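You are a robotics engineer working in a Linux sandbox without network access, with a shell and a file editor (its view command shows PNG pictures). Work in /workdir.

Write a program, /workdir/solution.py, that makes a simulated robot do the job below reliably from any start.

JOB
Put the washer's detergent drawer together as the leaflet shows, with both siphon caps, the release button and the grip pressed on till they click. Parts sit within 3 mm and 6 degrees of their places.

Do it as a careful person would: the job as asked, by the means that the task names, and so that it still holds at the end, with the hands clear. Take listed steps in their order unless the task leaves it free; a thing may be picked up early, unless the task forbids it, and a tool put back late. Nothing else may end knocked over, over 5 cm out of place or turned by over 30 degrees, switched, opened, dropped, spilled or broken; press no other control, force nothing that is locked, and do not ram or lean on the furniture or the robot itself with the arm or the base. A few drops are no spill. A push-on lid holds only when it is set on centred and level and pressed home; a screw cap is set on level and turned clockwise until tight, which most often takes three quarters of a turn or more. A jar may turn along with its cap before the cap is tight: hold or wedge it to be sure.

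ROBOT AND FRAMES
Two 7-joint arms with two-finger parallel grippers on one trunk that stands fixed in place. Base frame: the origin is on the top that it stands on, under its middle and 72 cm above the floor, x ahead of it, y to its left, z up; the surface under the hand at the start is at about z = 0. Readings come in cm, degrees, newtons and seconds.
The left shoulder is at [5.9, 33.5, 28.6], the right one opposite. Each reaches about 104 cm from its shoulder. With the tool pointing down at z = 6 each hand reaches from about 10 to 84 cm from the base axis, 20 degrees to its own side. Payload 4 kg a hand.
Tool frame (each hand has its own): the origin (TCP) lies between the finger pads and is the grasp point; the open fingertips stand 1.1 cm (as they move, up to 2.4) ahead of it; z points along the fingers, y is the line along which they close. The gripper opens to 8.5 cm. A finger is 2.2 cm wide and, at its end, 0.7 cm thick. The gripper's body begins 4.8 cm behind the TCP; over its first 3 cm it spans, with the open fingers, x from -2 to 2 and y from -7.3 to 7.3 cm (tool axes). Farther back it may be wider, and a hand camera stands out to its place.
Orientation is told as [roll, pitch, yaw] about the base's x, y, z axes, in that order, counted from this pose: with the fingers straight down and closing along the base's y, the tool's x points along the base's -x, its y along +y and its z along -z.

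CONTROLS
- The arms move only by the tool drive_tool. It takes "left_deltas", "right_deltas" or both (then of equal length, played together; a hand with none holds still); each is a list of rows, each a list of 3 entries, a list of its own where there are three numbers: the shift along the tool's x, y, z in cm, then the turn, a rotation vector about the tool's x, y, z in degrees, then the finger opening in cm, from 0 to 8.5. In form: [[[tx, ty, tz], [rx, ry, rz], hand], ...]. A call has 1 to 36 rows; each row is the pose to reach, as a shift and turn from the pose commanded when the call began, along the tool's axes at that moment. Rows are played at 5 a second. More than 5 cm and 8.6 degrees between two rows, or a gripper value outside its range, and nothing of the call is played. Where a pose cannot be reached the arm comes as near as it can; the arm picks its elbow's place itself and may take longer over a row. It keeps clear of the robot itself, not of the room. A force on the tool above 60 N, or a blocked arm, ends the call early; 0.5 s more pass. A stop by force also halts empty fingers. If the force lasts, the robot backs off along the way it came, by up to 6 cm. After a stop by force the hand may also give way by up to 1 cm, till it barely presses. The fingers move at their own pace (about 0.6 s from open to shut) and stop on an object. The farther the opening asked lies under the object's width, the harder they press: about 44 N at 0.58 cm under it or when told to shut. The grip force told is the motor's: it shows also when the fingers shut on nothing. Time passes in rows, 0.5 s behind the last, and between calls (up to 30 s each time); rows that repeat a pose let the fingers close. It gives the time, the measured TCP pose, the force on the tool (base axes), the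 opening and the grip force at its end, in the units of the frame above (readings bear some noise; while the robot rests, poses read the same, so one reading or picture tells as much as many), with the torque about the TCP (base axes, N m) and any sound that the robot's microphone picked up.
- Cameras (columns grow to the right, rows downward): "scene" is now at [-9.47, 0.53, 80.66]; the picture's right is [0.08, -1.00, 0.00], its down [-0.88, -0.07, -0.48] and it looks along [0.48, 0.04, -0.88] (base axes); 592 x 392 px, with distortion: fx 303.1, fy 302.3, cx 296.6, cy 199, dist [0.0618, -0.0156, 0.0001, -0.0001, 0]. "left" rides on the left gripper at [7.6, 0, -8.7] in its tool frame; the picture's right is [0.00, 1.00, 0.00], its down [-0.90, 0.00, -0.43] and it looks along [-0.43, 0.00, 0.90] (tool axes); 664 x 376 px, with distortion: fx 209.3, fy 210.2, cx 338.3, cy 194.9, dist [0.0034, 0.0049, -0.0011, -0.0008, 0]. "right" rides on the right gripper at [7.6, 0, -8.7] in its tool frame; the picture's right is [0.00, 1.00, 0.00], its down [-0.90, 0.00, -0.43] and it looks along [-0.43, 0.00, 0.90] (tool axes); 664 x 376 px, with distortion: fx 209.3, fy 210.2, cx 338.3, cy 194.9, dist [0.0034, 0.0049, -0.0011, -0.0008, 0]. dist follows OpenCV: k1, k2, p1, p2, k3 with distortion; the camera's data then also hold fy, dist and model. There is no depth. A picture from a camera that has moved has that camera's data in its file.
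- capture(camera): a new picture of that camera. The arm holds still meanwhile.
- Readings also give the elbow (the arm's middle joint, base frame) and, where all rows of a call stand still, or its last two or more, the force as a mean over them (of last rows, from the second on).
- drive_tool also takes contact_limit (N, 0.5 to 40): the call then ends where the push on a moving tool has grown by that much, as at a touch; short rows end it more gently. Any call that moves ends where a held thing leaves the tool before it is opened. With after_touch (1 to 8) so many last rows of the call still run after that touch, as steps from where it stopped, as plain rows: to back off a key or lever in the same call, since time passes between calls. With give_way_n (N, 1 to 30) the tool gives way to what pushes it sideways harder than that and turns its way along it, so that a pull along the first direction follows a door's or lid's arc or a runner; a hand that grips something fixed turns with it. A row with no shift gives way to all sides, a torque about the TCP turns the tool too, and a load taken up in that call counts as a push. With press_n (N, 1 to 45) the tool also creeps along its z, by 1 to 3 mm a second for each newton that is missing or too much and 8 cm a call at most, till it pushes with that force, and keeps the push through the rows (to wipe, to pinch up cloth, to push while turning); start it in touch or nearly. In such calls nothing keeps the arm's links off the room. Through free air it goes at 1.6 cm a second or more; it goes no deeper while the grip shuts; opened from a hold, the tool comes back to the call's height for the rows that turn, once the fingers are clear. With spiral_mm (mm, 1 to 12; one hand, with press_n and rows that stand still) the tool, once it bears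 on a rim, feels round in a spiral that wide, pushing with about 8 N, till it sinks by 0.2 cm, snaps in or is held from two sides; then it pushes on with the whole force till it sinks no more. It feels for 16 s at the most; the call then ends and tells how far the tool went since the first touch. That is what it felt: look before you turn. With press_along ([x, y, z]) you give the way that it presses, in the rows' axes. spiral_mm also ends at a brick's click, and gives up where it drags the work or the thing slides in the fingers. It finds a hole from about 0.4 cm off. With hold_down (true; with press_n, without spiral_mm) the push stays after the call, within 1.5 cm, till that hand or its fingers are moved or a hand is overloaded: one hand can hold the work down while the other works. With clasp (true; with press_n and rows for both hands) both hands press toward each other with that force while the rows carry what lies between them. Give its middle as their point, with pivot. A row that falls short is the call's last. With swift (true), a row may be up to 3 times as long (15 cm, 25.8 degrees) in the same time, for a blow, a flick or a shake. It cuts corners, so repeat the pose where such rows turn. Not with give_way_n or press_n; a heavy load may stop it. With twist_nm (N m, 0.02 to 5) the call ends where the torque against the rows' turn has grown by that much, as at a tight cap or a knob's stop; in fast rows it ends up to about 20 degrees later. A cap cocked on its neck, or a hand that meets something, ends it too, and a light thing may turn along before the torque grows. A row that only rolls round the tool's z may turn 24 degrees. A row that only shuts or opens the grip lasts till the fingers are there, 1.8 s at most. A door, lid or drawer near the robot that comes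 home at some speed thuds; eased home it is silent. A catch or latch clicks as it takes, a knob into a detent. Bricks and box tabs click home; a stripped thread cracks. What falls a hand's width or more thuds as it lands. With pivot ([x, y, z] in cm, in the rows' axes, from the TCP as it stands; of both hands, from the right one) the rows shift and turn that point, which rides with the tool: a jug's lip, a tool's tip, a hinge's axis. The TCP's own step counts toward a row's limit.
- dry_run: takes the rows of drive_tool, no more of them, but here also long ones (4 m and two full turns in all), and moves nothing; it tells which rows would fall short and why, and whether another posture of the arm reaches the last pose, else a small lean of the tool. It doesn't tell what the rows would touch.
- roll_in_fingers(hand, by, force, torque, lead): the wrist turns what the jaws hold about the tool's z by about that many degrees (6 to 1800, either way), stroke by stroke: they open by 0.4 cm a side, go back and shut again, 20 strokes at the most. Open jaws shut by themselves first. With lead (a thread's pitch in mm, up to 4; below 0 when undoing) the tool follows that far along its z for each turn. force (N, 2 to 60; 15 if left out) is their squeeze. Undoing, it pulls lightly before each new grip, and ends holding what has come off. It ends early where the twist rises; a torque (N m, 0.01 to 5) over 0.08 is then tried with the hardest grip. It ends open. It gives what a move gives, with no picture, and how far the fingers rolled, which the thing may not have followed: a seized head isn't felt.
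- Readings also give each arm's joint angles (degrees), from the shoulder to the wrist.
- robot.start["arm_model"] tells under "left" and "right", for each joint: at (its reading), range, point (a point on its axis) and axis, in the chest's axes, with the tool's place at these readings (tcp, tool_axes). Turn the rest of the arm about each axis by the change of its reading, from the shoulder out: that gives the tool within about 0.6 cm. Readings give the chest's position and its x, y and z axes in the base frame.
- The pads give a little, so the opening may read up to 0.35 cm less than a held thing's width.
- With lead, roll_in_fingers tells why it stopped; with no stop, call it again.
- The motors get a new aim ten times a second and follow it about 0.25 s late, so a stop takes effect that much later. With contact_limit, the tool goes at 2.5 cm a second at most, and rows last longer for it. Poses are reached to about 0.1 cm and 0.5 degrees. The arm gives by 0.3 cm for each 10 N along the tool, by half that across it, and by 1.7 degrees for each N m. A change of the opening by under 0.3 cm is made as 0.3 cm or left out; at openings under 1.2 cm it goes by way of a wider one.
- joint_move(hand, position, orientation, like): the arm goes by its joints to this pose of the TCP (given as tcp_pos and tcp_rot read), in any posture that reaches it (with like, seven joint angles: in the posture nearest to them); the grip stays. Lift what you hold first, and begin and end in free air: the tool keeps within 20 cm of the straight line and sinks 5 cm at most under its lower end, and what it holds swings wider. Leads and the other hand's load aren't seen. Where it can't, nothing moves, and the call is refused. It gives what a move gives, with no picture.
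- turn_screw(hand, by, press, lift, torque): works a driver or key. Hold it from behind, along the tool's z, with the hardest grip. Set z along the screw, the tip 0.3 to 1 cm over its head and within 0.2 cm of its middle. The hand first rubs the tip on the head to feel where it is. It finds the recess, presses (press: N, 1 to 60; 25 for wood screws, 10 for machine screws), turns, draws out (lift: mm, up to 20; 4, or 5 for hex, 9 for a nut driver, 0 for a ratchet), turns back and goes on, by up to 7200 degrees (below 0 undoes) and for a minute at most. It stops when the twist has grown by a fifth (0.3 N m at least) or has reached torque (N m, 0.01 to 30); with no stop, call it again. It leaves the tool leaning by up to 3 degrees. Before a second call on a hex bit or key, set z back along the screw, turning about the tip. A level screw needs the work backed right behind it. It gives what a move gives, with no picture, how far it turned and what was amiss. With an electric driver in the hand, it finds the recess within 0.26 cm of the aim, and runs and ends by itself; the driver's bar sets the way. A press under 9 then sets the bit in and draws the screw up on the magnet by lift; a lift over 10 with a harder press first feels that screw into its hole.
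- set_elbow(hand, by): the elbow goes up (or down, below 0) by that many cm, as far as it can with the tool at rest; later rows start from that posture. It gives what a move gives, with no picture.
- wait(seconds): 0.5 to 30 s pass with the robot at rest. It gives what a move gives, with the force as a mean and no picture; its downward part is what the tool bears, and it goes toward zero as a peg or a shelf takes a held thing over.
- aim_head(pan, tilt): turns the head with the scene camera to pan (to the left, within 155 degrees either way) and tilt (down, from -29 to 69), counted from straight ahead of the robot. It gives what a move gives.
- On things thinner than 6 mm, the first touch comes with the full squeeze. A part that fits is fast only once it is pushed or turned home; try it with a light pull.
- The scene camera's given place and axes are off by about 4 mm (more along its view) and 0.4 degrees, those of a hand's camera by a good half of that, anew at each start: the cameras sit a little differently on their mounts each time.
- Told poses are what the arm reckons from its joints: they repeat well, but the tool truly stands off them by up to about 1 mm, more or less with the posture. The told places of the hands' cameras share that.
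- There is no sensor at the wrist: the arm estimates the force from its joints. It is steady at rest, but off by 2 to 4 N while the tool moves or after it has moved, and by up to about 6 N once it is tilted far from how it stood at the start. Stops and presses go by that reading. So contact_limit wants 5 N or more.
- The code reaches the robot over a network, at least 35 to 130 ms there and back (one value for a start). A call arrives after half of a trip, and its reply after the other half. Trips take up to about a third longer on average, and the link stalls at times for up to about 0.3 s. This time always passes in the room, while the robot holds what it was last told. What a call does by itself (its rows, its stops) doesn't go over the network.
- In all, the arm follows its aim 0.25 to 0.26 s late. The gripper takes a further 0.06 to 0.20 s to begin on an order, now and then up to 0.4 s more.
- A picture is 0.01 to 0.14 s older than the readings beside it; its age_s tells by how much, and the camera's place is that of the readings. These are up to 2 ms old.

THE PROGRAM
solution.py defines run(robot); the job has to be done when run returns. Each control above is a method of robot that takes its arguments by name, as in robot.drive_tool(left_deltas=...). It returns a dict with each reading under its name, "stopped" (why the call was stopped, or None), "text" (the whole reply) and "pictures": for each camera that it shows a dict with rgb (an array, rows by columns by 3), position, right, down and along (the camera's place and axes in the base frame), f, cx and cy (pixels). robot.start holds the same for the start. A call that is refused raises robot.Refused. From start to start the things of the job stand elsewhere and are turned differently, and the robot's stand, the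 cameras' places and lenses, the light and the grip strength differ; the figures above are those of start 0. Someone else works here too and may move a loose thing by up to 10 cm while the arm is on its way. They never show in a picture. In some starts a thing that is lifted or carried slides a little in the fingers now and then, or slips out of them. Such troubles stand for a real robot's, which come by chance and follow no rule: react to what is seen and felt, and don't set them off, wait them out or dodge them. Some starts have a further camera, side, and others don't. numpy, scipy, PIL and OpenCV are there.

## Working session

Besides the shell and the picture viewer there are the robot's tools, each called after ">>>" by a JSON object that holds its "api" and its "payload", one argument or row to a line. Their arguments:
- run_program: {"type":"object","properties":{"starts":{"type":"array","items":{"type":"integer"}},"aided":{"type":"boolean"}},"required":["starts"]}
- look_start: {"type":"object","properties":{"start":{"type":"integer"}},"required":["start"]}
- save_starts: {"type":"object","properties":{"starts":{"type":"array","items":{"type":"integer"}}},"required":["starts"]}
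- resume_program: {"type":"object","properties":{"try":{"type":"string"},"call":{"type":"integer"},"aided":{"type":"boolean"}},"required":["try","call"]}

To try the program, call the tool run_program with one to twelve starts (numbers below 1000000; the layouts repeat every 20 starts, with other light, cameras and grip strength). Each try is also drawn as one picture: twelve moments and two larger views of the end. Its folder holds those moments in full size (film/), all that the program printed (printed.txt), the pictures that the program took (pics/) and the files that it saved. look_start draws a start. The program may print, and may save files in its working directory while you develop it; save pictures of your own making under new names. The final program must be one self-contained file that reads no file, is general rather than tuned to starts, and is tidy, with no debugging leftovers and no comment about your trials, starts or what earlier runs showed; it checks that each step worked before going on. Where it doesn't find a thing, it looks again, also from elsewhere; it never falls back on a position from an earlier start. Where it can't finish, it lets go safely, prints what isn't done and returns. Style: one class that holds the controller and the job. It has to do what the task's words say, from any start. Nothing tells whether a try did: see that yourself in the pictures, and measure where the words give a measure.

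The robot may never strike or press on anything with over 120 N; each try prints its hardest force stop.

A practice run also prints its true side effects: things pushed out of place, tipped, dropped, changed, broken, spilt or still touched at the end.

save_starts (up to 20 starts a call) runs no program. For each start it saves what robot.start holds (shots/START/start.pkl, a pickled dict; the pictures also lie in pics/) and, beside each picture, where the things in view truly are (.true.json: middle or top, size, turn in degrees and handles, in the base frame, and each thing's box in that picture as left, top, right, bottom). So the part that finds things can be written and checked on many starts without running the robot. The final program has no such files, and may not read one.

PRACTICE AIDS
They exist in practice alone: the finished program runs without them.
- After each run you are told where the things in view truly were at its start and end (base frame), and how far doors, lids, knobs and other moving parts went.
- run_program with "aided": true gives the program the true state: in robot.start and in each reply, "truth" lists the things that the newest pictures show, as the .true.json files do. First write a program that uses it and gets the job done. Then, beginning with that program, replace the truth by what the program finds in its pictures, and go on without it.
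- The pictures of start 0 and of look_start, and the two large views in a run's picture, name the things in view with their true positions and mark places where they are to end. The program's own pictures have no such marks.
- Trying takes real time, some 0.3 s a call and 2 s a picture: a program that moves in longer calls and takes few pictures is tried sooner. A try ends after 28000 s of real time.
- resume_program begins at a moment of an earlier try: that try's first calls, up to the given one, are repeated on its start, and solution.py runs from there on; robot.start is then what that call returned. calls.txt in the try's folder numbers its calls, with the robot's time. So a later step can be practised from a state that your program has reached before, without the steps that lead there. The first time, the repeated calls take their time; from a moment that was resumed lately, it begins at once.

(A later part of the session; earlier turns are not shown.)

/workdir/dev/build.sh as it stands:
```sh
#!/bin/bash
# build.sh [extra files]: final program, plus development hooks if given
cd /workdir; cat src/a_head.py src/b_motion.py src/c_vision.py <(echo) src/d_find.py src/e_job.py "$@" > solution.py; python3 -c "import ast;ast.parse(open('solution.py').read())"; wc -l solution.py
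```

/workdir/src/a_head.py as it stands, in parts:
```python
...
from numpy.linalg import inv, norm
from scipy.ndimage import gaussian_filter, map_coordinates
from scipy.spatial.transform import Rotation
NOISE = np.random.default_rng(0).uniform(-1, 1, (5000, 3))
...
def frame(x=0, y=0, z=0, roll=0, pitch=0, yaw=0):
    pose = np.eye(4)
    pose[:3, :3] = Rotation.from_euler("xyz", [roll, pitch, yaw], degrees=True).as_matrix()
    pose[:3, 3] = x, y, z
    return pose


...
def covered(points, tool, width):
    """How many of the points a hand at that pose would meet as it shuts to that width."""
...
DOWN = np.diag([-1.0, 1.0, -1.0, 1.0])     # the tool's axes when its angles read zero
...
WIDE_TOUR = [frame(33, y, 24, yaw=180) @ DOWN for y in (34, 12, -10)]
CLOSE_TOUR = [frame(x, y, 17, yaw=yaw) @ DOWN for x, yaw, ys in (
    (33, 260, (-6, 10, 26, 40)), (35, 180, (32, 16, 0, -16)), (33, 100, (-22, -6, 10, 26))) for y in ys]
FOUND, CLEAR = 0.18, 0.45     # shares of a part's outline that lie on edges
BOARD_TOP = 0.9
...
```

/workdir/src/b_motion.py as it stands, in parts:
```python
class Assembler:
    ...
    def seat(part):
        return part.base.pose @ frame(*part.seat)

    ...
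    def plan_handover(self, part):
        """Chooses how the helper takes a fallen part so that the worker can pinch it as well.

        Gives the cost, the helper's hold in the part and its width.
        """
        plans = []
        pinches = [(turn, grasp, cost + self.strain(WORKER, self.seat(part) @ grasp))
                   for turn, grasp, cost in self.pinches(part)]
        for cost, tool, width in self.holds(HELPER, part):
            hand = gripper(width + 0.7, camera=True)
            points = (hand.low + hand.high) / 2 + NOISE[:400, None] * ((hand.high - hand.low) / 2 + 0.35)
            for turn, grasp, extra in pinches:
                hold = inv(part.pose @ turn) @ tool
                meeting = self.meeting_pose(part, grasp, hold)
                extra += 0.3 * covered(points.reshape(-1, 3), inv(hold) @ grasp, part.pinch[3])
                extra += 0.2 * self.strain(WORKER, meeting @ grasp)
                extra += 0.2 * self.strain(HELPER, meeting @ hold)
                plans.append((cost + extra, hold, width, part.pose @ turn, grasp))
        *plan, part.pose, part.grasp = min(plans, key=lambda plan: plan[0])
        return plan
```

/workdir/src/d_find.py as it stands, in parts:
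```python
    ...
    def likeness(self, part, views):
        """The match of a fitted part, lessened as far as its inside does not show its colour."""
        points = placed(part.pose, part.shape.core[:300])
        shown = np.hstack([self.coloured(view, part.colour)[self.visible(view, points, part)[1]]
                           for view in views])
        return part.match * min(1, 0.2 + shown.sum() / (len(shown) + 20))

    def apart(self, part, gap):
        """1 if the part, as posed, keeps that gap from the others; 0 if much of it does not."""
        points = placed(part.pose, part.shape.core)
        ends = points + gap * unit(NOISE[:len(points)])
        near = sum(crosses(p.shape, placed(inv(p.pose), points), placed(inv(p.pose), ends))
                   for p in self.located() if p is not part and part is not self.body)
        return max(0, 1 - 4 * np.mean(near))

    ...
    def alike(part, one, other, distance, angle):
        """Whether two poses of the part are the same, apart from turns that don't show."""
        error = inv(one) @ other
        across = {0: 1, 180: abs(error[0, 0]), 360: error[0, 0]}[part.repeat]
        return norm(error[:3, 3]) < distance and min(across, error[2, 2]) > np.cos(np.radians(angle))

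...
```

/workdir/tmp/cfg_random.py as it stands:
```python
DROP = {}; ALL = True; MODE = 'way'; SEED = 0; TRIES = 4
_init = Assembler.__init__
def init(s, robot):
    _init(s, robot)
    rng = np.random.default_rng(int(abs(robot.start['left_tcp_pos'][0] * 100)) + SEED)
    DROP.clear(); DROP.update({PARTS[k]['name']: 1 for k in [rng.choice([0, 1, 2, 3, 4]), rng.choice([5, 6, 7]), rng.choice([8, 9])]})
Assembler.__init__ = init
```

```bash
cd /workdir && cat src/e_job.py; cat dev/hooks.py; cat dev/n.sh
```

```text
    # ---------------------------------------------------------------- the job

    def get_ready(self):
        """Finds the body, sets both cameras right on it and notes where the parts stand."""
        for hand in (HELPER, WORKER):
            self.swing(hand, REST[hand])
        survey, body = self.find_body(), self.body
        for hand, yaws, distance, elevation, play in (
                (WORKER, (90, 180, 260), 23, 64.5, STANDING_PLAY),
                (HELPER, (135, 90), 28, 35, FIXED_PLAY)):
            views = [view for view in survey if view.hand == hand]
            for yaw in yaws:
                self.point_camera(hand, body.pose[:3, 3] + (0, 0, 4), distance, yaw, elevation)
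                views.append(self.look(hand))
            self.fit(views, [(body, body.pose, play)], hand, reaches=(8, 6, 4, 3, 2, 1.5, 1.5))
        for part in sorted(self.parts, key=lambda part: -norm(part.shape.half)):
            self.locate(part, survey)
        self.note_free_spot(survey)

    def hover(self, part, target):
        """Where the open fingers point at the target from just above the part and its neighbours."""
        top = placed(part.pose, part.shape.hull)[:, 2].max()
        top = max(top, self.ceiling(part, target, target, 7.5))
        return backed(target, (target[2, 3] - top - 3.2) / target[2, 2])

    def come_over(self, part, target):
        above = self.hover(part, target)
        self.rise(WORKER)
        self.travel(WORKER, at_height(above, TRAVEL_HEIGHT), OPEN)
        self.drive(WORKER, above)

    def lift_fallen(self, hand, part, target, width):
        above = self.hover(part, target)
        self.swing(hand, at_height(above, TRAVEL_HEIGHT))
        self.drive(hand, above)
        self.grasp(hand, target, width)
        self.drive(hand, raised(target, 2), step=1)
        self.rise(hand)

    def recover(self, part):
        """The helper takes a fallen part as it lies and passes it to the worker, which ends
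        with it upright over its seat. Where that won't do, the worker first moves it."""
        cost, hold, width = self.plan_handover(part)
        other_cost, other_target, other_width = self.holds(WORKER, part)[0]
        if cost > other_cost + 6:
            self.lift_fallen(WORKER, part, other_target, other_width)
            self.set_down(WORKER, other_target)
            raise RuntimeError("it had to be laid on a free place first")
        self.swing(WORKER, REST[WORKER])
        self.lift_fallen(HELPER, part, part.pose @ hold, width)
        part.pose = self.meeting_pose(part, part.grasp, hold)
        self.swing(HELPER, part.pose @ hold)
        self.swing(WORKER, backed(part.pose @ part.grasp, 8))
        self.fit([self.look(hand) for hand in SIDE], [(part, part.pose @ hold, HELD_PLAY)],
                 reaches=(5, 4, 3, 2, 1.5))
        self.grasp(WORKER, part.pose @ part.grasp, part.pinch[3])
        self.let_go(HELPER, 8)
        self.swing(HELPER, REST[HELPER])
        part.pose, part.slide = at_height(self.seat(part), 16), np.zeros(6)
        self.swing(WORKER, part.pose @ part.grasp)

    def pick(self, part):
        """Comes over the part, following it if it is moved, takes it and lifts it."""
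        for _ in range(5):
            before = part.pose @ part.grasp
            self.come_over(part, before)
            if not self.locate(part, [self.look(WORKER)]):
                raise RuntimeError("it is not where it was")
            self.plan_grasp(part)
            change = to_step(inv(before) @ part.pose @ part.grasp)
            if norm(change[:3]) < 1 and norm(change[3:]) < 10:
                break
        else:
            raise RuntimeError("it can't be measured")
        self.grasp(WORKER, part.pose @ part.grasp, part.pinch[3])
        part.slide = to_step(inv(self.tool(WORKER)) @ part.pose @ part.grasp) * (1, 0, 1, 0, 0, 0)
        self.drive(WORKER, part.pose @ frame(z=2) @ part.grasp, step=1)

    def carry(self, part):
        """Takes the part over its seat, low, but clear of the others even if it slides."""
        start, end = part.pose, self.seat(part)
        height = self.ceiling(part, start, end, norm(part.shape.half[:2]) + 1.5) + 3
        self.drive(WORKER, at_height(start, max(height, start[2, 3] + 3)) @ part.grasp, step=3)
        self.drive(WORKER, at_height(end, height) @ part.grasp)
        self.watch(part)

    def insert(self, part):
        """Lowers the part till it rests on its seat; where it meets a rim, it tries anew."""
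        goal = self.measure_held(part)
        self.drive(WORKER, at_height(goal, self.tool(WORKER)[2, 3]))
        for peck in PECKS:
            self.feel(WORKER, raised(goal, part.entry + 0.8), step=1)
            goal = self.measure_held(part)
            aside = frame(*self.seat(part)[:3, :2] @ peck) @ goal
            self.drive(WORKER, raised(aside, part.entry + 0.35))
            touched = (self.feel(WORKER, raised(aside, part.entry - 0.6), step=0.25)
                       or self.feel(WORKER, raised(aside, -0.6)))
            if self.clicked or touched and abs(self.tool(WORKER)[2, 3] - goal[2, 3]) < 0.45:
                return
            self.drive(WORKER, raised(self.tool(WORKER), 0.5))
            self.drive(WORKER, raised(aside, part.entry + 1.2), step=1.5)
        raise RuntimeError("it does not go in")

    def press(self, part):
        """Presses on the part's top with the shut fingertips, harder till it clicks."""
        tips = self.seat(part) @ frame(z=part.shape.top)
        tips[:3, :3] = (self.seat(part) @ part.grasp)[:3, :3]
        target = backed(tips, fingertip(0))
        self.drive(WORKER, raised(target, 1.2), opening=0, hold=3)
        self.feel(WORKER, raised(target, -0.5), step=0.25)
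        for force in (25, 35, 45):
            if not self.clicked:
                self.drive(WORKER, hold=8, press_n=force,
                           press_along=(-self.tool(WORKER)[2, :3]).tolist())
        self.drive(WORKER, raised(target, 3), step=1.5)
        if not self.clicked:
            raise RuntimeError("it did not click")

    def check(self, part):
        """Looks whether the part sits on its seat."""
        self.drive(WORKER, opening=OPEN, hold=2)
        views = [self.look(hand) for hand in SIDE]
        part.pose = self.seat(part)
        self.fit_together(part, part.pose, SEATED_PLAY, views)
        if self.likeness(part, views) < FOUND or not self.alike(part, self.seat(part), part.pose, 0.5, 6):
            raise RuntimeError("it is not on its seat")

    def put_on(self, part):
        if part.pose is None:
            self.free_hands()
        self.rest(HELPER)
        if self.body.pose is None:
            self.find_body()
        if part.pose is None:
            self.search(part)
        has_room = self.plan_grasp(part)
        if self.alike(part, self.seat(part), part.pose, 0.5, 6):
            self.come_over(part, self.seat(part) @ part.grasp)
        else:
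            if has_room and tilt(part.pose) < 25:
                self.pick(part)
            else:
                self.recover(part)
            self.carry(part)
            self.insert(part)
            self.let_go(WORKER, part.shape.top - part.pinch[1] + 2)
        if not part.clicks:
            self.check(part)
        elif not self.clicked:
            self.press(part)
        part.seated = True
        self.place(part, self.seat(part))
        self.body.colour += ", " + part.colour.split(", ")[0]     # the body now shows it too
        self.rise(WORKER)
        self.rest(HELPER)

    def free_hands(self):
        """Frees both hands after a failed step; what they still hold goes on the free spot."""
        for hand in SIDE:
            if hand not in self.held or len(self.held) > 1:
                self.let_go(hand, 3 if self.tool(hand)[2, 3] < 25 else 0)
                self.rise(hand)
                self.swing(hand, REST[hand])
        for hand in list(self.held):
            self.rise(hand)
            self.set_down(hand, frame(yaw=180) @ DOWN)

    def attempt(self, what, step, *arguments):
        """Runs a step and tells whether it worked."""
        try:
            step(*arguments)
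        except (RuntimeError, self.robot.Refused) as trouble:
            print(f"Trouble with the {what}: {trouble}.")
            return False
        return True

    def assemble(self):
        self.get_ready()
        for part in self.parts:
            self.clicked = False
            for _ in range(6):
                if self.attempt(part.name, self.put_on, part):
                    break
                part.pose = None
            else:
                raise RuntimeError(f"the {part.name} could not be put on")

    def run(self):
        if self.attempt("job", self.assemble):
            print("The drawer is put together.")
        else:
            self.attempt("hands", self.free_hands)
            print("Not put on:", ", ".join(part.name for part in self.parts if not part.seated))


def run(robot):
    Assembler(robot).run()


# ---- development hooks
import pickle, time
class Recorder:
    def __init__(s, robot):
        s.r, s.log, s.Refused, s.start = robot, [], robot.Refused, robot.start
        s.keep('start', {}, robot.start)
    def keep(s, name, kw, out):
        o = {k: v for k, v in out.items() if k not in ('pictures', 'arm_model')}
        if name == 'capture':
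            o['pictures'] = {c: {**{k: v for k, v in p.items() if k != 'rgb'}, 'png': cv2.imencode('.png', p['rgb'])[1]} for c, p in out['pictures'].items()}
        s.log.append((name, kw, o))
    def __getattr__(s, name):
        def call(**kw):
            out = getattr(s.r, name)(**kw); s.keep(name, kw, out); return out
        return call
NOTES = []
def note(s, *a):
    NOTES.append('%5.1f #%d ' % (s.state['time_s'], len(s.robot.log) - 1) + ' '.join(np.array2string(np.asarray(x), precision=2, suppress_small=True) if isinstance(x, (float, np.ndarray, list)) else str(x) for x in a))
def hook(name, after):
    f = getattr(Assembler, name)
    def g(s, *a, **k):
        try: out = f(s, *a, **k)
        except RuntimeError as e:
            note(s, name, 'RAISED', e); raise
        after(s, out, *a); return out
    setattr(Assembler, name, g)
hook('locate', lambda s, o, p, v: note(s, 'locate', p.name, len(v), p.match, None if p.pose is None else to_step(p.pose)))
hook('measure_held', lambda s, o, p: note(s, 'held', p.name, p.match, p.slide, 'body', s.body.match, 'off', to_step(inv(s.seat(p)) @ p.pose)))
hook('fit_together', lambda s, o, p, pv, pl, v: pl is not HELD_PLAY and note(s, 'check', p.name, p.match, to_step(inv(s.seat(p)) @ p.pose)))
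hook('feel', lambda s, o, h, t, *a: note(s, 'feel', o, (s.tool(h) - t)[:3, 3], s.state.get('heard') or ''))
hook('search', lambda s, o, p: note(s, 'search', p.name, p.match, float(p.support), 'middle', placed(p.pose, p.shape.middle), 'up', p.pose[:3, 2], 'x', p.pose[:3, 0], 'spot', s.spot[:2]))
hook('plan_handover', lambda s, o, p: note(s, 'handover cost', o[0], 'width', o[2], 'hold', o[1][:3, 3], o[1][:3, 2], o[1][:3, 1], 'pinch', p.grasp[:3, 2], p.grasp[:3, 1]))
hook('recover', lambda s, o, p: note(s, 'recovered', p.name))
hook('press', lambda s, o, p: note(s, 'pressed', p.name))
hook('get_ready', lambda s, o: note(s, 'mounts', *[to_step(m) for m in s.mount.values()]))
hook('put_on', lambda s, o, p: note(s, '== done', p.name))
CASES = []
_search = Assembler.search
def search(s, part):
    known = {p.name: (None if p.pose is None else p.pose.copy(), p.seated) for p in [s.body] + s.parts}
    seen = []; look = s.look; s.look = lambda h: (seen.append(look(h)), seen[-1])[1]
    try: _search(s, part)
    finally:
        del s.look
        CASES.append(dict(name=part.name, known=known, found=part.pose, mount=dict(s.mount), views=[dict(hand=v.hand, lens={**{k: x for k, x in v.lens.items() if k != 'rgb'}, 'png': cv2.imencode('.png', v.lens['rgb'])[1]}, pose=v.pose, told=v.told, grippers=v.grippers) for v in seen]))
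        pickle.dump(CASES, open('cases.pkl', 'wb'))
Assembler.search = search
def run(robot):
    rec = Recorder(robot); t = time.process_time()
    try: Assembler(rec).run()
    finally:
        pickle.dump(rec.log, open('log.pkl', 'wb')); open('notes.txt', 'w').write('\n'.join(NOTES) + '\n')
        n = {}
        for l in NOTES:
            if ' held ' in l: k = l.split(' held ')[1][:4]; n[k] = n.get(k, -2) + 1
        print('cpu %.0f' % (time.process_time() - t), 'pecks', {k: v for k, v in n.items() if v})
cut -c1-${2:-190} /workdir/runs/$1/notes.txt | grep -v " feel \| locate .* 3 \| held \|mounts\|pressed\| check .* \[\|put_on RAISED let"
```

```bash
cd /workdir && cp -r src src_v2 && python3 - <<'E'
import re
def sub(f,a,b):
    s=open(f).read(); assert s.count(a)==1,(f,a,s.count(a)); open(f,'w').write(s.replace(a,b))
sub('src/a_head.py','import gaussian_filter, map_coordinates','import gaussian_filter')
E
dev/build.sh; awk 'length>100{print FILENAME":"FNR": "$0}' src/*.py; python3 -m pyflakes solution.py 2>&1 | head; python3 - <<'E'
import re
s=open('/workdir/solution.py').read()
for n in set(re.findall(r'def (\w+)',s))|set(re.findall(r'^([A-Z_]+)\b',s,re.M)):
    if len(re.findall(r'\b'+n+r'\b',s))<2: print('unused',n)
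E
```

```text
1193 solution.py
src/a_head.py:265:     (33, 260, (-6, 10, 26, 40)), (35, 180, (32, 16, 0, -16)), (33, 100, (-22, -6, 10, 26))) for y in ys]
src/b_motion.py:255:             points = (hand.low + hand.high) / 2 + NOISE[:400, None] * ((hand.high - hand.low) / 2 + 0.35)
src/c_vision.py:110:         sides = [profile[at[0], np.clip(chosen + 3 + k, 0, len(steps) + 5)].mean(1) for k in (-5, 5)]
src/d_find.py:83:                 score = self.likeness(part, views) * self.apart(part, 0.6) * (1 if on_board else 0.5)
src/d_find.py:184:         return norm(error[:3, 3]) < distance and min(across, error[2, 2]) > np.cos(np.radians(angle))
src/e_job.py:22:         """Where the open fingers point at the target from just above the part and its neighbours."""
src/e_job.py:126:         if self.likeness(part, views) < FOUND or not self.alike(part, self.seat(part), part.pose, 0.5, 6):
python3.13: No module named pyflakes
unused __init__
```

```bash
cd /workdir && python3 - <<'E'
def sub(f,a,b):
    s=open(f).read(); assert s.count(a)==1,(f,a,s.count(a)); open(f,'w').write(s.replace(a,b))
sub('src/a_head.py','''CLOSE_TOUR = [frame(x, y, 17, yaw=yaw) @ DOWN for x, yaw, ys in (
    (33, 260, (-6, 10, 26, 40)), (35, 180, (32, 16, 0, -16)), (33, 100, (-22, -6, 10, 26))) for y in ys]
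''','''LANES = (33, 260, (-6, 10, 26, 40)), (35, 180, (32, 16, 0, -16)), (33, 100, (-22, -6, 10, 26))
CLOSE_TOUR = [frame(x, y, 17, yaw=yaw) @ DOWN for x, yaw, stops in LANES for y in stops]
''')
sub('src/b_motion.py','''            points = (hand.low + hand.high) / 2 + NOISE[:400, None] * ((hand.high - hand.low) / 2 + 0.35)
''','''            middles, halves = (hand.high + hand.low) / 2, (hand.high - hand.low) / 2
            points = (middles + NOISE[:400, None] * (halves + 0.35)).reshape(-1, 3)
''')
sub('src/b_motion.py','covered(points.reshape(-1, 3), inv(hold)','covered(points, inv(hold)')
sub('src/c_vision.py','''        sides = [profile[at[0], np.clip(chosen + 3 + k, 0, len(steps) + 5)].mean(1) for k in (-5, 5)]
''','''        sides = [profile[at[0], np.clip(chosen + k, 0, len(steps) + 5)].mean(1) for k in (-2, 8)]
''')
sub('src/d_find.py','''                score = self.likeness(part, views) * self.apart(part, 0.6) * (1 if on_board else 0.5)
                guesses.append((score, part.pose))
''','''                score = self.likeness(part, views) * self.apart(part, 0.6)
                guesses.append((score if on_board else score / 2, part.pose))
''')
sub('src/d_find.py','''        return norm(error[:3, 3]) < distance and min(across, error[2, 2]) > np.cos(np.radians(angle))
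''','''        aligned = min(across, error[2, 2]) > np.cos(np.radians(angle))
        return aligned and norm(error[:3, 3]) < distance
''')
sub('src/e_job.py','Where the open fingers point at the target from just above the part and its neighbours.','Where the open fingers point at the target from just above the parts around it.')
sub('src/e_job.py','''        if self.likeness(part, views) < FOUND or not self.alike(part, self.seat(part), part.pose, 0.5, 6):
            raise RuntimeError("it is not on its seat")
''','''        if self.likeness(part, views) < FOUND or not self.on_seat(part):
            raise RuntimeError("it is not on its seat")
''')
sub('src/e_job.py','''        if self.alike(part, self.seat(part), part.pose, 0.5, 6):
''','''        if self.on_seat(part):
''')
sub('src/e_job.py','''    def check(self, part):
''','''    def on_seat(self, part):
        return self.alike(part, self.seat(part), part.pose, 0.5, 6)

    def check(self, part):
''')
E
awk 'length>100{print FILENAME":"FNR": "$0}' src/*.py; cat > tmp/cfg.py <<'E'
DROP = {'front': 1}; ALL = False; MODE = 'way'; SEED = 0; TRIES = 4
E
dev/build.sh dev/hooks.py dev/drops.py tmp/cfg.py
```

```text
1293 solution.py
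```

>>> {"api": "run_program", "payload": {
  "starts": [101]
}}

```text
start 101: the program ran to its end; ended at 320 s after 153 calls; force stops 0; side effects: none; picture: runs/028_start101/film.png
truly, at the start (base frame, cm): softener insert middle [40.7, 30.5, 3.7], turned -90.0 degrees; bleach insert middle [40.7, 13.0, 3.7], turned -90.0 degrees; prewash insert middle [40.7, -16.5, 4.0], turned -90.0 degrees; liquid gate middle [30.5, -14.0, 4.2], turned -90.0 degrees; outlet grid middle [30.5, -20.0, 4.2], turned -90.0 degrees; dispenser front middle [26.3, 33.0, 4.7], turned -90.0 degrees; blue siphon cap middle [41.0, 21.5, 3.3], turned -90.0 degrees; yellow siphon cap middle [41.0, 4.8, 3.3], turned -90.0 degrees; release button middle [21.5, -17.0, 2.5], turned -90.0 degrees; dispenser grip middle [36.5, 40.0, 1.8], turned -90.0 degrees; detergent drawer leaflet middle [57.4, 13.8, 13.3], turned -90.0 degrees; blue work board middle [31.5, 10.0, 1.1], turned -90.0 degrees; dispenser body middle [27.0, 14.0, 3.4], turned -90.0 degrees; blue sun tee middle [52.7, -38.1, 3.5], its own corners (two of the hem, then the upper outer ends) [[43.5, -35.9, 0.5], [61.7, -34.0, 0.6], [57.6, -37.5, 0.5], [48.8, -39.3, 0.5]], the middle of its top edge [59.1, -41.1, 1.5], 19% lying open; laundry tray middle [52.5, -37.0, 2.5], turned -180.0 degrees; folded orange tee middle [53.5, 56.6, 4.0], turned -89.0 degrees
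truly, at the end (base frame, cm): softener insert middle [40.7, 30.5, 3.7], turned -90.0 degrees; bleach insert middle [40.7, 13.0, 3.7], turned -90.0 degrees; prewash insert middle [40.7, -16.5, 4.0], turned -90.0 degrees; liquid gate middle [30.5, -14.0, 4.2], turned -90.0 degrees; outlet grid middle [30.5, -20.0, 4.2], turned -90.0 degrees; dispenser front middle [27.0, 25.8, 4.9], turned -90.0 degrees; blue siphon cap middle [41.0, 21.5, 3.3], turned -90.0 degrees; yellow siphon cap middle [41.0, 4.8, 3.3], turned -90.0 degrees; release button middle [21.5, -17.0, 2.5], turned -90.0 degrees; dispenser grip middle [36.5, 40.5, 1.8], turned -93.0 degrees; dispenser body middle [27.0, 14.0, 3.4], turned -90.0 degrees; blue work board middle [31.5, 10.0, 1.1], turned -90.0 degrees; detergent drawer leaflet middle [57.4, 13.8, 13.3], turned -90.0 degrees; folded orange tee middle [53.5, 56.6, 4.0], turned -89.0 degrees; blue sun tee middle [52.7, -38.1, 3.5], its own corners (two of the hem, then the upper outer ends) [[43.5, -35.9, 0.5], [61.7, -34.0, 0.6], [57.6, -37.5, 0.5], [48.8, -39.3, 0.5]], the middle of its top edge [59.1, -41.1, 1.5], 19% lying open; folded yellow tee middle [54.5, 57.0, 1.9], turned -91.0 degrees
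Trouble with the front: let fall.
Trouble with the front: it had to be laid on a free place first.
The drawer is put together.
cpu 112 pecks {'fron': 1}
```

```bash
cd /workdir && bash dev/n.sh 028_start101; dev/build.sh dev/hooks.py dev/drops.py tmp/cfg_random.py
```

```text
 65.7 #24 locate front 1 0.51 [26.24 32.97  0.89  0.09  0.03 -0.18]
112.3 #62 search front 0.63 645.99 middle [26.55 36.51  2.95] up [-0.01  0.96 -0.29] x [ 1.    0.   -0.01] spot [36.5 -5.5]
112.3 #62 handover cost 110.62 width 6.4 hold [ 7.2  -1.08  3.31] [0.35 0.94 0.  ] [-0. -0. -1.] pinch [-0.26  0.   -0.97] [-0. -1. -0.]
174.7 #75 recover RAISED it had to be laid on a free place first
174.7 #75 put_on RAISED it had to be laid on a free place first
210.8 #106 search front 0.25 320.35 middle [35.34 -7.81  2.19] up [-0.01  1.   -0.01] x [ 1.    0.01 -0.  ] spot [30.  -1.5]
210.8 #106 handover cost 3.35 width 5.61 hold [ 4.64 -2.13  2.78] [0.   1.   0.01] [-0.  0. -1.] pinch [-0.26  0.   -0.97] [-0. -1. -0.]
290.4 #127 recovered front
319.8 #153 == done front
1299 solution.py
```

>>> {"api": "run_program", "payload": {
  "starts": [101,103,104,106,107,108]
}}

```text
start 101: the program ran to its end; ended at 790 s after 452 calls; force stops 0; side effects: none; picture: runs/029_start101/film.png
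truly, at the start (base frame, cm): softener insert middle [40.7, 30.5, 3.7], turned -90.0 degrees; bleach insert middle [40.7, 13.0, 3.7], turned -90.0 degrees; prewash insert middle [40.7, -16.5, 4.0], turned -90.0 degrees; liquid gate middle [30.5, -14.0, 4.2], turned -90.0 degrees; outlet grid middle [30.5, -20.0, 4.2], turned -90.0 degrees; dispenser front middle [26.3, 33.0, 4.7], turned -90.0 degrees; blue siphon cap middle [41.0, 21.5, 3.3], turned -90.0 degrees; yellow siphon cap middle [41.0, 4.8, 3.3], turned -90.0 degrees; release button middle [21.5, -17.0, 2.5], turned -90.0 degrees; dispenser grip middle [36.5, 40.0, 1.8], turned -90.0 degrees; detergent drawer leaflet middle [57.4, 13.8, 13.3], turned -90.0 degrees; blue work board middle [31.5, 10.0, 1.1], turned -90.0 degrees; dispenser body middle [27.0, 14.0, 3.4], turned -90.0 degrees; blue sun tee middle [52.7, -38.1, 3.5], its own corners (two of the hem, then the upper outer ends) [[43.5, -35.9, 0.5], [61.7, -34.0, 0.6], [57.6, -37.5, 0.5], [48.8, -39.3, 0.5]], the middle of its top edge [59.1, -41.1, 1.5], 19% lying open; laundry tray middle [52.5, -37.0, 2.5], turned -180.0 degrees; folded orange tee middle [53.5, 56.6, 4.0], turned -89.0 degrees
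truly, at the end (base frame, cm): softener insert middle [30.5, 19.9, 4.1], turned -90.0 degrees; bleach insert middle [30.6, 11.9, 4.1], turned -90.0 degrees; prewash insert middle [23.7, 21.5, 4.4], turned -90.0 degrees; liquid gate middle [23.6, 12.9, 4.6], turned -90.0 degrees; outlet grid middle [23.8, 6.0, 4.6], turned -90.0 degrees; dispenser front middle [27.1, 25.7, 4.9], turned -90.0 degrees; blue siphon cap middle [30.5, 19.9, 5.7], turned -4.0 degrees; yellow siphon cap middle [30.6, 11.9, 5.7], turned -89.0 degrees; release button middle [30.5, 5.4, 5.5], turned -91.0 degrees; dispenser grip middle [27.1, 26.3, 8.5], turned -89.0 degrees; dispenser body middle [27.1, 13.9, 3.4], turned -90.0 degrees; blue work board middle [31.5, 10.0, 1.1], turned -90.0 degrees; detergent drawer leaflet middle [57.4, 13.8, 13.3], turned -90.0 degrees; folded orange tee middle [53.5, 56.6, 4.0], turned -89.0 degrees; blue sun tee middle [52.7, -38.1, 3.5], its own corners (two of the hem, then the upper outer ends) [[43.5, -35.9, 0.5], [61.7, -34.0, 0.6], [57.6, -37.5, 0.5], [48.8, -39.3, 0.5]], the middle of its top edge [59.1, -41.1, 1.5], 19% lying open; folded yellow tee middle [54.5, 57.0, 1.9], turned -91.0 degrees
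Trouble with the blue siphon cap: let fall.
Trouble with the outlet grid: let fall.
Trouble with the front: let fall.
The drawer is put together.
cpu 171 pecks {}

start 103: the program ran to its end; ended at 973 s after 524 calls; force stops 0; side effects: none; picture: runs/029_start103/film.png
truly, at the start (base frame, cm): softener insert middle [40.7, 30.5, 3.7], turned -90.0 degrees; bleach insert middle [40.7, 13.0, 3.7], turned -90.0 degrees; prewash insert middle [40.7, -16.5, 4.0], turned -90.0 degrees; liquid gate middle [30.5, -14.0, 4.2], turned -90.0 degrees; outlet grid middle [30.5, -20.0, 4.2], turned -90.0 degrees; dispenser front middle [26.3, 33.0, 4.7], turned -90.0 degrees; blue siphon cap middle [41.0, 21.5, 3.3], turned -90.0 degrees; yellow siphon cap middle [41.0, 4.8, 3.3], turned -90.0 degrees; release button middle [21.5, -17.0, 2.5], turned -90.0 degrees; dispenser grip middle [36.5, 40.0, 1.8], turned -90.0 degrees; detergent drawer leaflet middle [57.6, 17.1, 13.3], turned -91.0 degrees; dispenser body middle [27.0, 14.0, 3.4], turned -90.0 degrees; blue work board middle [31.5, 10.0, 1.1], turned -90.0 degrees; blue sun tee middle [52.6, -38.2, 3.5], its own corners (two of the hem, then the upper outer ends) [[43.5, -35.9, 0.5], [61.7, -34.0, 0.6], [57.6, -37.5, 0.5], [48.8, -39.4, 0.5]], the middle of its top edge [59.1, -41.2, 1.5], 19% lying open
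truly, at the end (base frame, cm): softener insert middle [30.5, 19.8, 4.1], turned -90.0 degrees; bleach insert middle [30.5, 11.8, 4.1], turned -90.0 degrees; prewash insert middle [23.6, 21.5, 4.4], turned -90.0 degrees; liquid gate middle [23.7, 12.9, 4.6], turned -90.0 degrees; outlet grid middle [23.7, 5.9, 4.6], turned -90.0 degrees; dispenser front middle [32.9, -3.9, 2.1], turned -68.0 degrees; blue siphon cap middle [30.5, 19.8, 5.7], turned -90.0 degrees; yellow siphon cap middle [30.5, 11.8, 5.7], turned -118.0 degrees; release button middle [30.5, 5.5, 5.5], turned -91.0 degrees; dispenser grip middle [36.5, 40.0, 1.8], turned -90.0 degrees; folded orange tee middle [53.5, 56.5, 4.0], turned -89.0 degrees; blue sun tee middle [52.6, -38.2, 3.5], its own corners (two of the hem, then the upper outer ends) [[43.5, -35.9, 0.5], [61.7, -34.0, 0.6], [57.6, -37.5, 0.5], [48.8, -39.4, 0.5]], the middle of its top edge [59.1, -41.2, 1.5], 19% lying open; folded yellow tee middle [54.5, 56.9, 1.9], turned -91.0 degrees; teal work board middle [54.0, 57.0, 0.5], turned -90.0 degrees; laundry tray middle [52.5, -37.0, 2.5], turned 180.0 degrees
Trouble with the yellow siphon cap: let fall.
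Trouble with the liquid gate: let fall.
Trouble with the front: let fall.
Trouble with the front: the fingers missed it.
Trouble with the front: the fingers missed it.
Trouble with the front: it slipped out of the left hand.
Trouble with the front: it had to be laid on a free place first.
front FAILED
The drawer is put together.
cpu 303 pecks {}

start 104: the program ran to its end; ended at 1042 s after 570 calls; force stops 0; side effects: none; picture: runs/029_start104/film.png
truly, at the start (base frame, cm): softener insert middle [40.7, 30.5, 3.7], turned -90.0 degrees; bleach insert middle [40.7, 13.0, 3.7], turned -90.0 degrees; prewash insert middle [40.7, -16.5, 4.0], turned -90.0 degrees; liquid gate middle [30.5, -14.0, 4.2], turned -90.0 degrees; outlet grid middle [30.5, -20.0, 4.2], turned -90.0 degrees; dispenser front middle [26.3, 33.0, 4.7], turned -90.0 degrees; blue siphon cap middle [41.0, 21.5, 3.3], turned -90.0 degrees; yellow siphon cap middle [41.0, 4.8, 3.3], turned -90.0 degrees; release button middle [21.5, -17.0, 2.5], turned -90.0 degrees; dispenser grip middle [36.5, 40.0, 1.8], turned -90.0 degrees; detergent drawer leaflet middle [57.5, 5.3, 13.3], turned -90.0 degrees; blue sun tee middle [52.6, -38.2, 3.5], its own corners (two of the hem, then the upper outer ends) [[43.5, -35.9, 0.5], [61.7, -34.0, 0.6], [57.6, -37.5, 0.5], [48.8, -39.4, 0.5]], the middle of its top edge [59.1, -41.2, 1.5], 19% lying open; laundry tray middle [52.5, -37.0, 2.5], turned 180.0 degrees; dispenser body middle [27.0, 14.0, 3.4], turned -90.0 degrees; blue work board middle [31.5, 10.0, 1.1], turned -90.0 degrees; folded orange tee middle [53.5, 56.5, 4.0], turned -89.0 degrees
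truly, at the end (base frame, cm): softener insert middle [30.6, 19.9, 4.1], turned -90.0 degrees; bleach insert middle [30.5, 11.9, 4.1], turned -90.0 degrees; prewash insert middle [23.7, 21.5, 4.4], turned -90.0 degrees; liquid gate middle [23.6, 12.9, 4.6], turned -90.0 degrees; outlet grid middle [23.6, 5.9, 4.6], turned -90.0 degrees; dispenser front middle [27.1, 25.7, 4.9], turned -90.0 degrees; blue siphon cap middle [30.6, 19.9, 5.7], turned -90.0 degrees; yellow siphon cap middle [30.5, 11.9, 5.7], turned -89.0 degrees; release button middle [30.5, 5.4, 5.5], turned -91.0 degrees; dispenser grip middle [31.8, 34.8, 2.3], turned 135.0 degrees; folded orange tee middle [53.5, 56.5, 4.0], turned -89.0 degrees; folded yellow tee middle [54.5, 56.9, 1.9], turned -91.0 degrees; blue sun tee middle [52.6, -38.2, 3.5], its own corners (two of the hem, then the upper outer ends) [[43.5, -35.9, 0.5], [61.7, -34.0, 0.6], [57.6, -37.5, 0.5], [48.8, -39.4, 0.5]], the middle of its top edge [59.1, -41.2, 1.5], 19% lying open; teal work board middle [54.0, 57.0, 0.5], turned -90.0 degrees; laundry tray middle [52.5, -37.0, 2.5], turned 180.0 degrees
Trouble with the bleach insert: let fall.
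Trouble with the outlet grid: let fall.
Trouble with the outlet grid: it had to be laid on a free place first.
Trouble with the grip: let fall.
Trouble with the grip: it found no way there; nothing moved.
Trouble with the grip: it found no way there; nothing moved.
Trouble with the grip: it found no way there; nothing moved.
Trouble with the grip: it found no way there; nothing moved.
grip FAILED
The drawer is put together.
cpu 312 pecks {}

start 106: the program ran to its end; ended at 971 s after 519 calls; force stops 0; side effects: none; picture: runs/029_start106/film.png
truly, at the start (base frame, cm): softener insert middle [40.7, 30.5, 3.7], turned -90.0 degrees; bleach insert middle [40.7, 13.0, 3.7], turned -90.0 degrees; prewash insert middle [40.7, -16.5, 4.0], turned -90.0 degrees; liquid gate middle [30.5, -14.0, 4.2], turned -90.0 degrees; outlet grid middle [30.5, -20.0, 4.2], turned -90.0 degrees; dispenser front middle [26.3, 33.0, 4.7], turned -90.0 degrees; blue siphon cap middle [41.0, 21.5, 3.3], turned -90.0 degrees; yellow siphon cap middle [41.0, 4.8, 3.3], turned -90.0 degrees; release button middle [21.5, -17.0, 2.5], turned -90.0 degrees; dispenser grip middle [36.5, 40.0, 1.8], turned -90.0 degrees; detergent drawer leaflet middle [57.4, 11.0, 13.3], turned -90.0 degrees; dispenser body middle [27.0, 14.0, 3.4], turned -90.0 degrees; blue work board middle [31.5, 10.0, 1.1], turned -90.0 degrees; blue sun tee middle [52.7, -38.1, 3.5], its own corners (two of the hem, then the upper outer ends) [[43.5, -35.9, 0.5], [61.7, -34.0, 0.6], [57.6, -37.5, 0.5], [48.8, -39.3, 0.5]], the middle of its top edge [59.1, -41.1, 1.5], 19% lying open; laundry tray middle [52.5, -37.0, 2.5], turned -180.0 degrees; folded orange tee middle [53.5, 56.6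, 4.0], turned -89.0 degrees
truly, at the end (base frame, cm): softener insert middle [30.4, 19.9, 4.1], turned -90.0 degrees; bleach insert middle [30.5, 11.8, 4.1], turned -90.0 degrees; prewash insert middle [23.7, 21.5, 4.4], turned -90.0 degrees; liquid gate middle [28.4, -3.6, 1.1], turned 157.0 degrees; outlet grid middle [23.7, 5.9, 4.6], turned -90.0 degrees; dispenser front middle [27.1, 25.7, 4.9], turned -90.0 degrees; blue siphon cap middle [30.4, 19.9, 5.7], turned -27.0 degrees; yellow siphon cap middle [30.5, 11.8, 5.7], turned -89.0 degrees; release button middle [30.5, 5.5, 5.5], turned -90.0 degrees; dispenser grip middle [27.1, 26.3, 8.5], turned -90.0 degrees; dispenser body middle [27.1, 14.0, 3.4], turned -90.0 degrees; blue work board middle [31.5, 10.0, 1.1], turned -90.0 degrees; detergent drawer leaflet middle [57.4, 11.0, 13.3], turned -90.0 degrees; folded orange tee middle [53.5, 56.6, 4.0], turned -89.0 degrees; blue sun tee middle [52.7, -38.1, 3.5], its own corners (two of the hem, then the upper outer ends) [[43.5, -35.9, 0.5], [61.7, -34.0, 0.6], [57.6, -37.5, 0.5], [48.8, -39.3, 0.5]], the middle of its top edge [59.1, -41.1, 1.5], 19% lying open; folded yellow tee middle [54.5, 57.0, 1.9], turned -91.0 degrees
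Trouble with the blue siphon cap: let fall.
Trouble with the liquid gate: let fall.
Trouble with the liquid gate: it found no way there; nothing moved.
Trouble with the liquid gate: it found no way there; nothing moved.
Trouble with the liquid gate: it slipped out of the right hand.
Trouble with the liquid gate: it slipped out of the right hand.
liquid gate FAILED
Trouble with the front: let fall.
The drawer is put together.
cpu 244 pecks {}

start 107: the program ran to its end; ended at 971 s after 535 calls; force stops 0; side effects: none; picture: runs/029_start107/film.png
truly, at the start (base frame, cm): softener insert middle [40.7, 30.5, 3.7], turned -90.0 degrees; bleach insert middle [40.7, 13.0, 3.7], turned -90.0 degrees; prewash insert middle [40.7, -16.5, 4.0], turned -90.0 degrees; liquid gate middle [30.5, -14.0, 4.2], turned -90.0 degrees; outlet grid middle [30.5, -20.0, 4.2], turned -90.0 degrees; dispenser front middle [26.3, 33.0, 4.7], turned -90.0 degrees; blue siphon cap middle [41.0, 21.5, 3.3], turned -90.0 degrees; yellow siphon cap middle [41.0, 4.8, 3.3], turned -90.0 degrees; release button middle [21.5, -17.0, 2.5], turned -90.0 degrees; dispenser grip middle [36.5, 40.0, 1.8], turned -90.0 degrees; blue sun tee middle [52.7, -38.1, 3.5], its own corners (two of the hem, then the upper outer ends) [[43.5, -35.9, 0.5], [61.7, -34.0, 0.6], [57.6, -37.5, 0.5], [48.8, -39.3, 0.5]], the middle of its top edge [59.1, -41.1, 1.5], 19% lying open; detergent drawer leaflet middle [58.3, 10.0, 13.3], turned -90.0 degrees; dispenser body middle [27.0, 14.0, 3.4], turned -90.0 degrees; laundry tray middle [52.5, -37.0, 2.5], turned -180.0 degrees; blue work board middle [31.5, 10.0, 1.1], turned -90.0 degrees; folded orange tee middle [53.5, 56.6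, 4.0], turned -89.0 degrees
truly, at the end (base frame, cm): softener insert middle [30.5, 19.4, 4.1], turned -91.0 degrees; bleach insert middle [30.4, 11.3, 4.1], turned -90.0 degrees; prewash insert middle [23.7, 21.0, 4.4], turned -91.0 degrees; liquid gate middle [23.6, 12.4, 4.6], turned -91.0 degrees; outlet grid middle [23.5, 5.4, 4.6], turned -91.0 degrees; dispenser front middle [27.0, 25.1, 4.9], turned -91.0 degrees; blue siphon cap middle [30.5, 19.4, 5.7], turned -90.0 degrees; yellow siphon cap middle [30.4, 11.3, 5.7], turned -90.0 degrees; release button middle [30.3, 4.9, 5.5], turned -90.0 degrees; dispenser grip middle [28.9, 28.6, 1.8], turned -90.0 degrees; folded orange tee middle [53.5, 56.6, 4.0], turned -89.0 degrees; folded yellow tee middle [54.5, 57.0, 1.9], turned -91.0 degrees; blue sun tee middle [53.3, -38.2, 3.5], its own corners (two of the hem, then the upper outer ends) [[44.2, -35.9, 0.5], [62.4, -34.2, 0.6], [58.2, -37.6, 0.5], [49.5, -39.4, 0.5]], the middle of its top edge [59.8, -41.2, 1.4], 19% lying open; teal work board middle [54.0, 57.0, 0.5], turned -90.0 degrees
Trouble with the prewash insert: let fall.
Trouble with the outlet grid: let fall.
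Trouble with the grip: let fall.
Trouble with the grip: the fingers met something on their way.
Trouble with the grip: the fingers met something on their way.
Trouble with the grip: the fingers met something on their way.
Trouble with the grip: the fingers missed it.
grip FAILED
The drawer is put together.
cpu 256 pecks {}

start 108: the program ran to its end; ended at 905 s after 504 calls; force stops 0; side effects: none; picture: runs/029_start108/film.png
truly, at the start (base frame, cm): softener insert middle [40.7, 30.5, 3.7], turned -90.0 degrees; bleach insert middle [40.7, 13.0, 3.7], turned -90.0 degrees; prewash insert middle [40.7, -16.5, 4.0], turned -90.0 degrees; liquid gate middle [30.5, -14.0, 4.2], turned -90.0 degrees; outlet grid middle [30.5, -20.0, 4.2], turned -90.0 degrees; dispenser front middle [26.3, 33.0, 4.7], turned -90.0 degrees; blue siphon cap middle [41.0, 21.5, 3.3], turned -90.0 degrees; yellow siphon cap middle [41.0, 4.8, 3.3], turned -90.0 degrees; release button middle [21.5, -17.0, 2.5], turned -90.0 degrees; dispenser grip middle [36.5, 40.0, 1.8], turned -90.0 degrees; detergent drawer leaflet middle [57.8, 11.5, 13.3], turned -92.0 degrees; dispenser body middle [27.0, 14.0, 3.4], turned -90.0 degrees; blue work board middle [31.5, 10.0, 1.1], turned -90.0 degrees; blue sun tee middle [52.7, -38.1, 3.5], its own corners (two of the hem, then the upper outer ends) [[43.5, -35.9, 0.5], [61.7, -34.0, 0.6], [57.6, -37.5, 0.5], [48.8, -39.3, 0.5]], the middle of its top edge [59.1, -41.1, 1.5], 19% lying open; laundry tray middle [52.5, -37.0, 2.5], turned -180.0 degrees
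truly, at the end (base frame, cm): softener insert middle [30.6, 19.8, 4.1], turned -90.0 degrees; bleach insert middle [30.6, 11.8, 4.1], turned -90.0 degrees; prewash insert middle [23.7, 21.5, 4.4], turned -90.0 degrees; liquid gate middle [23.7, 13.0, 4.6], turned -90.0 degrees; outlet grid middle [23.7, 6.0, 4.6], turned -90.0 degrees; dispenser front middle [27.1, 25.8, 4.9], turned -90.0 degrees; blue siphon cap middle [30.6, 19.8, 5.7], turned -90.0 degrees; yellow siphon cap middle [30.6, 11.8, 5.7], turned -89.0 degrees; release button middle [30.5, 5.5, 5.5], turned -89.0 degrees; dispenser grip middle [27.1, 26.3, 8.5], turned -89.0 degrees; dispenser body middle [27.1, 14.0, 3.4], turned -90.0 degrees; blue work board middle [31.5, 10.0, 1.1], turned -90.0 degrees; detergent drawer leaflet middle [57.8, 11.5, 13.3], turned -92.0 degrees; folded orange tee middle [53.5, 56.6, 4.0], turned -89.0 degrees; blue sun tee middle [52.7, -38.1, 3.5], its own corners (two of the hem, then the upper outer ends) [[43.5, -35.9, 0.5], [61.7, -34.0, 0.6], [57.6, -37.5, 0.5], [48.8, -39.3, 0.5]], the middle of its top edge [59.1, -41.1, 1.5], 19% lying open; folded yellow tee middle [54.5, 57.0, 1.9], turned -91.0 degrees
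Trouble with the prewash insert: let fall.
Trouble with the liquid gate: let fall.
Trouble with the grip: let fall.
Trouble with the grip: it had to be laid on a free place first.
The drawer is put together.
cpu 201 pecks {'yell': 1}
```

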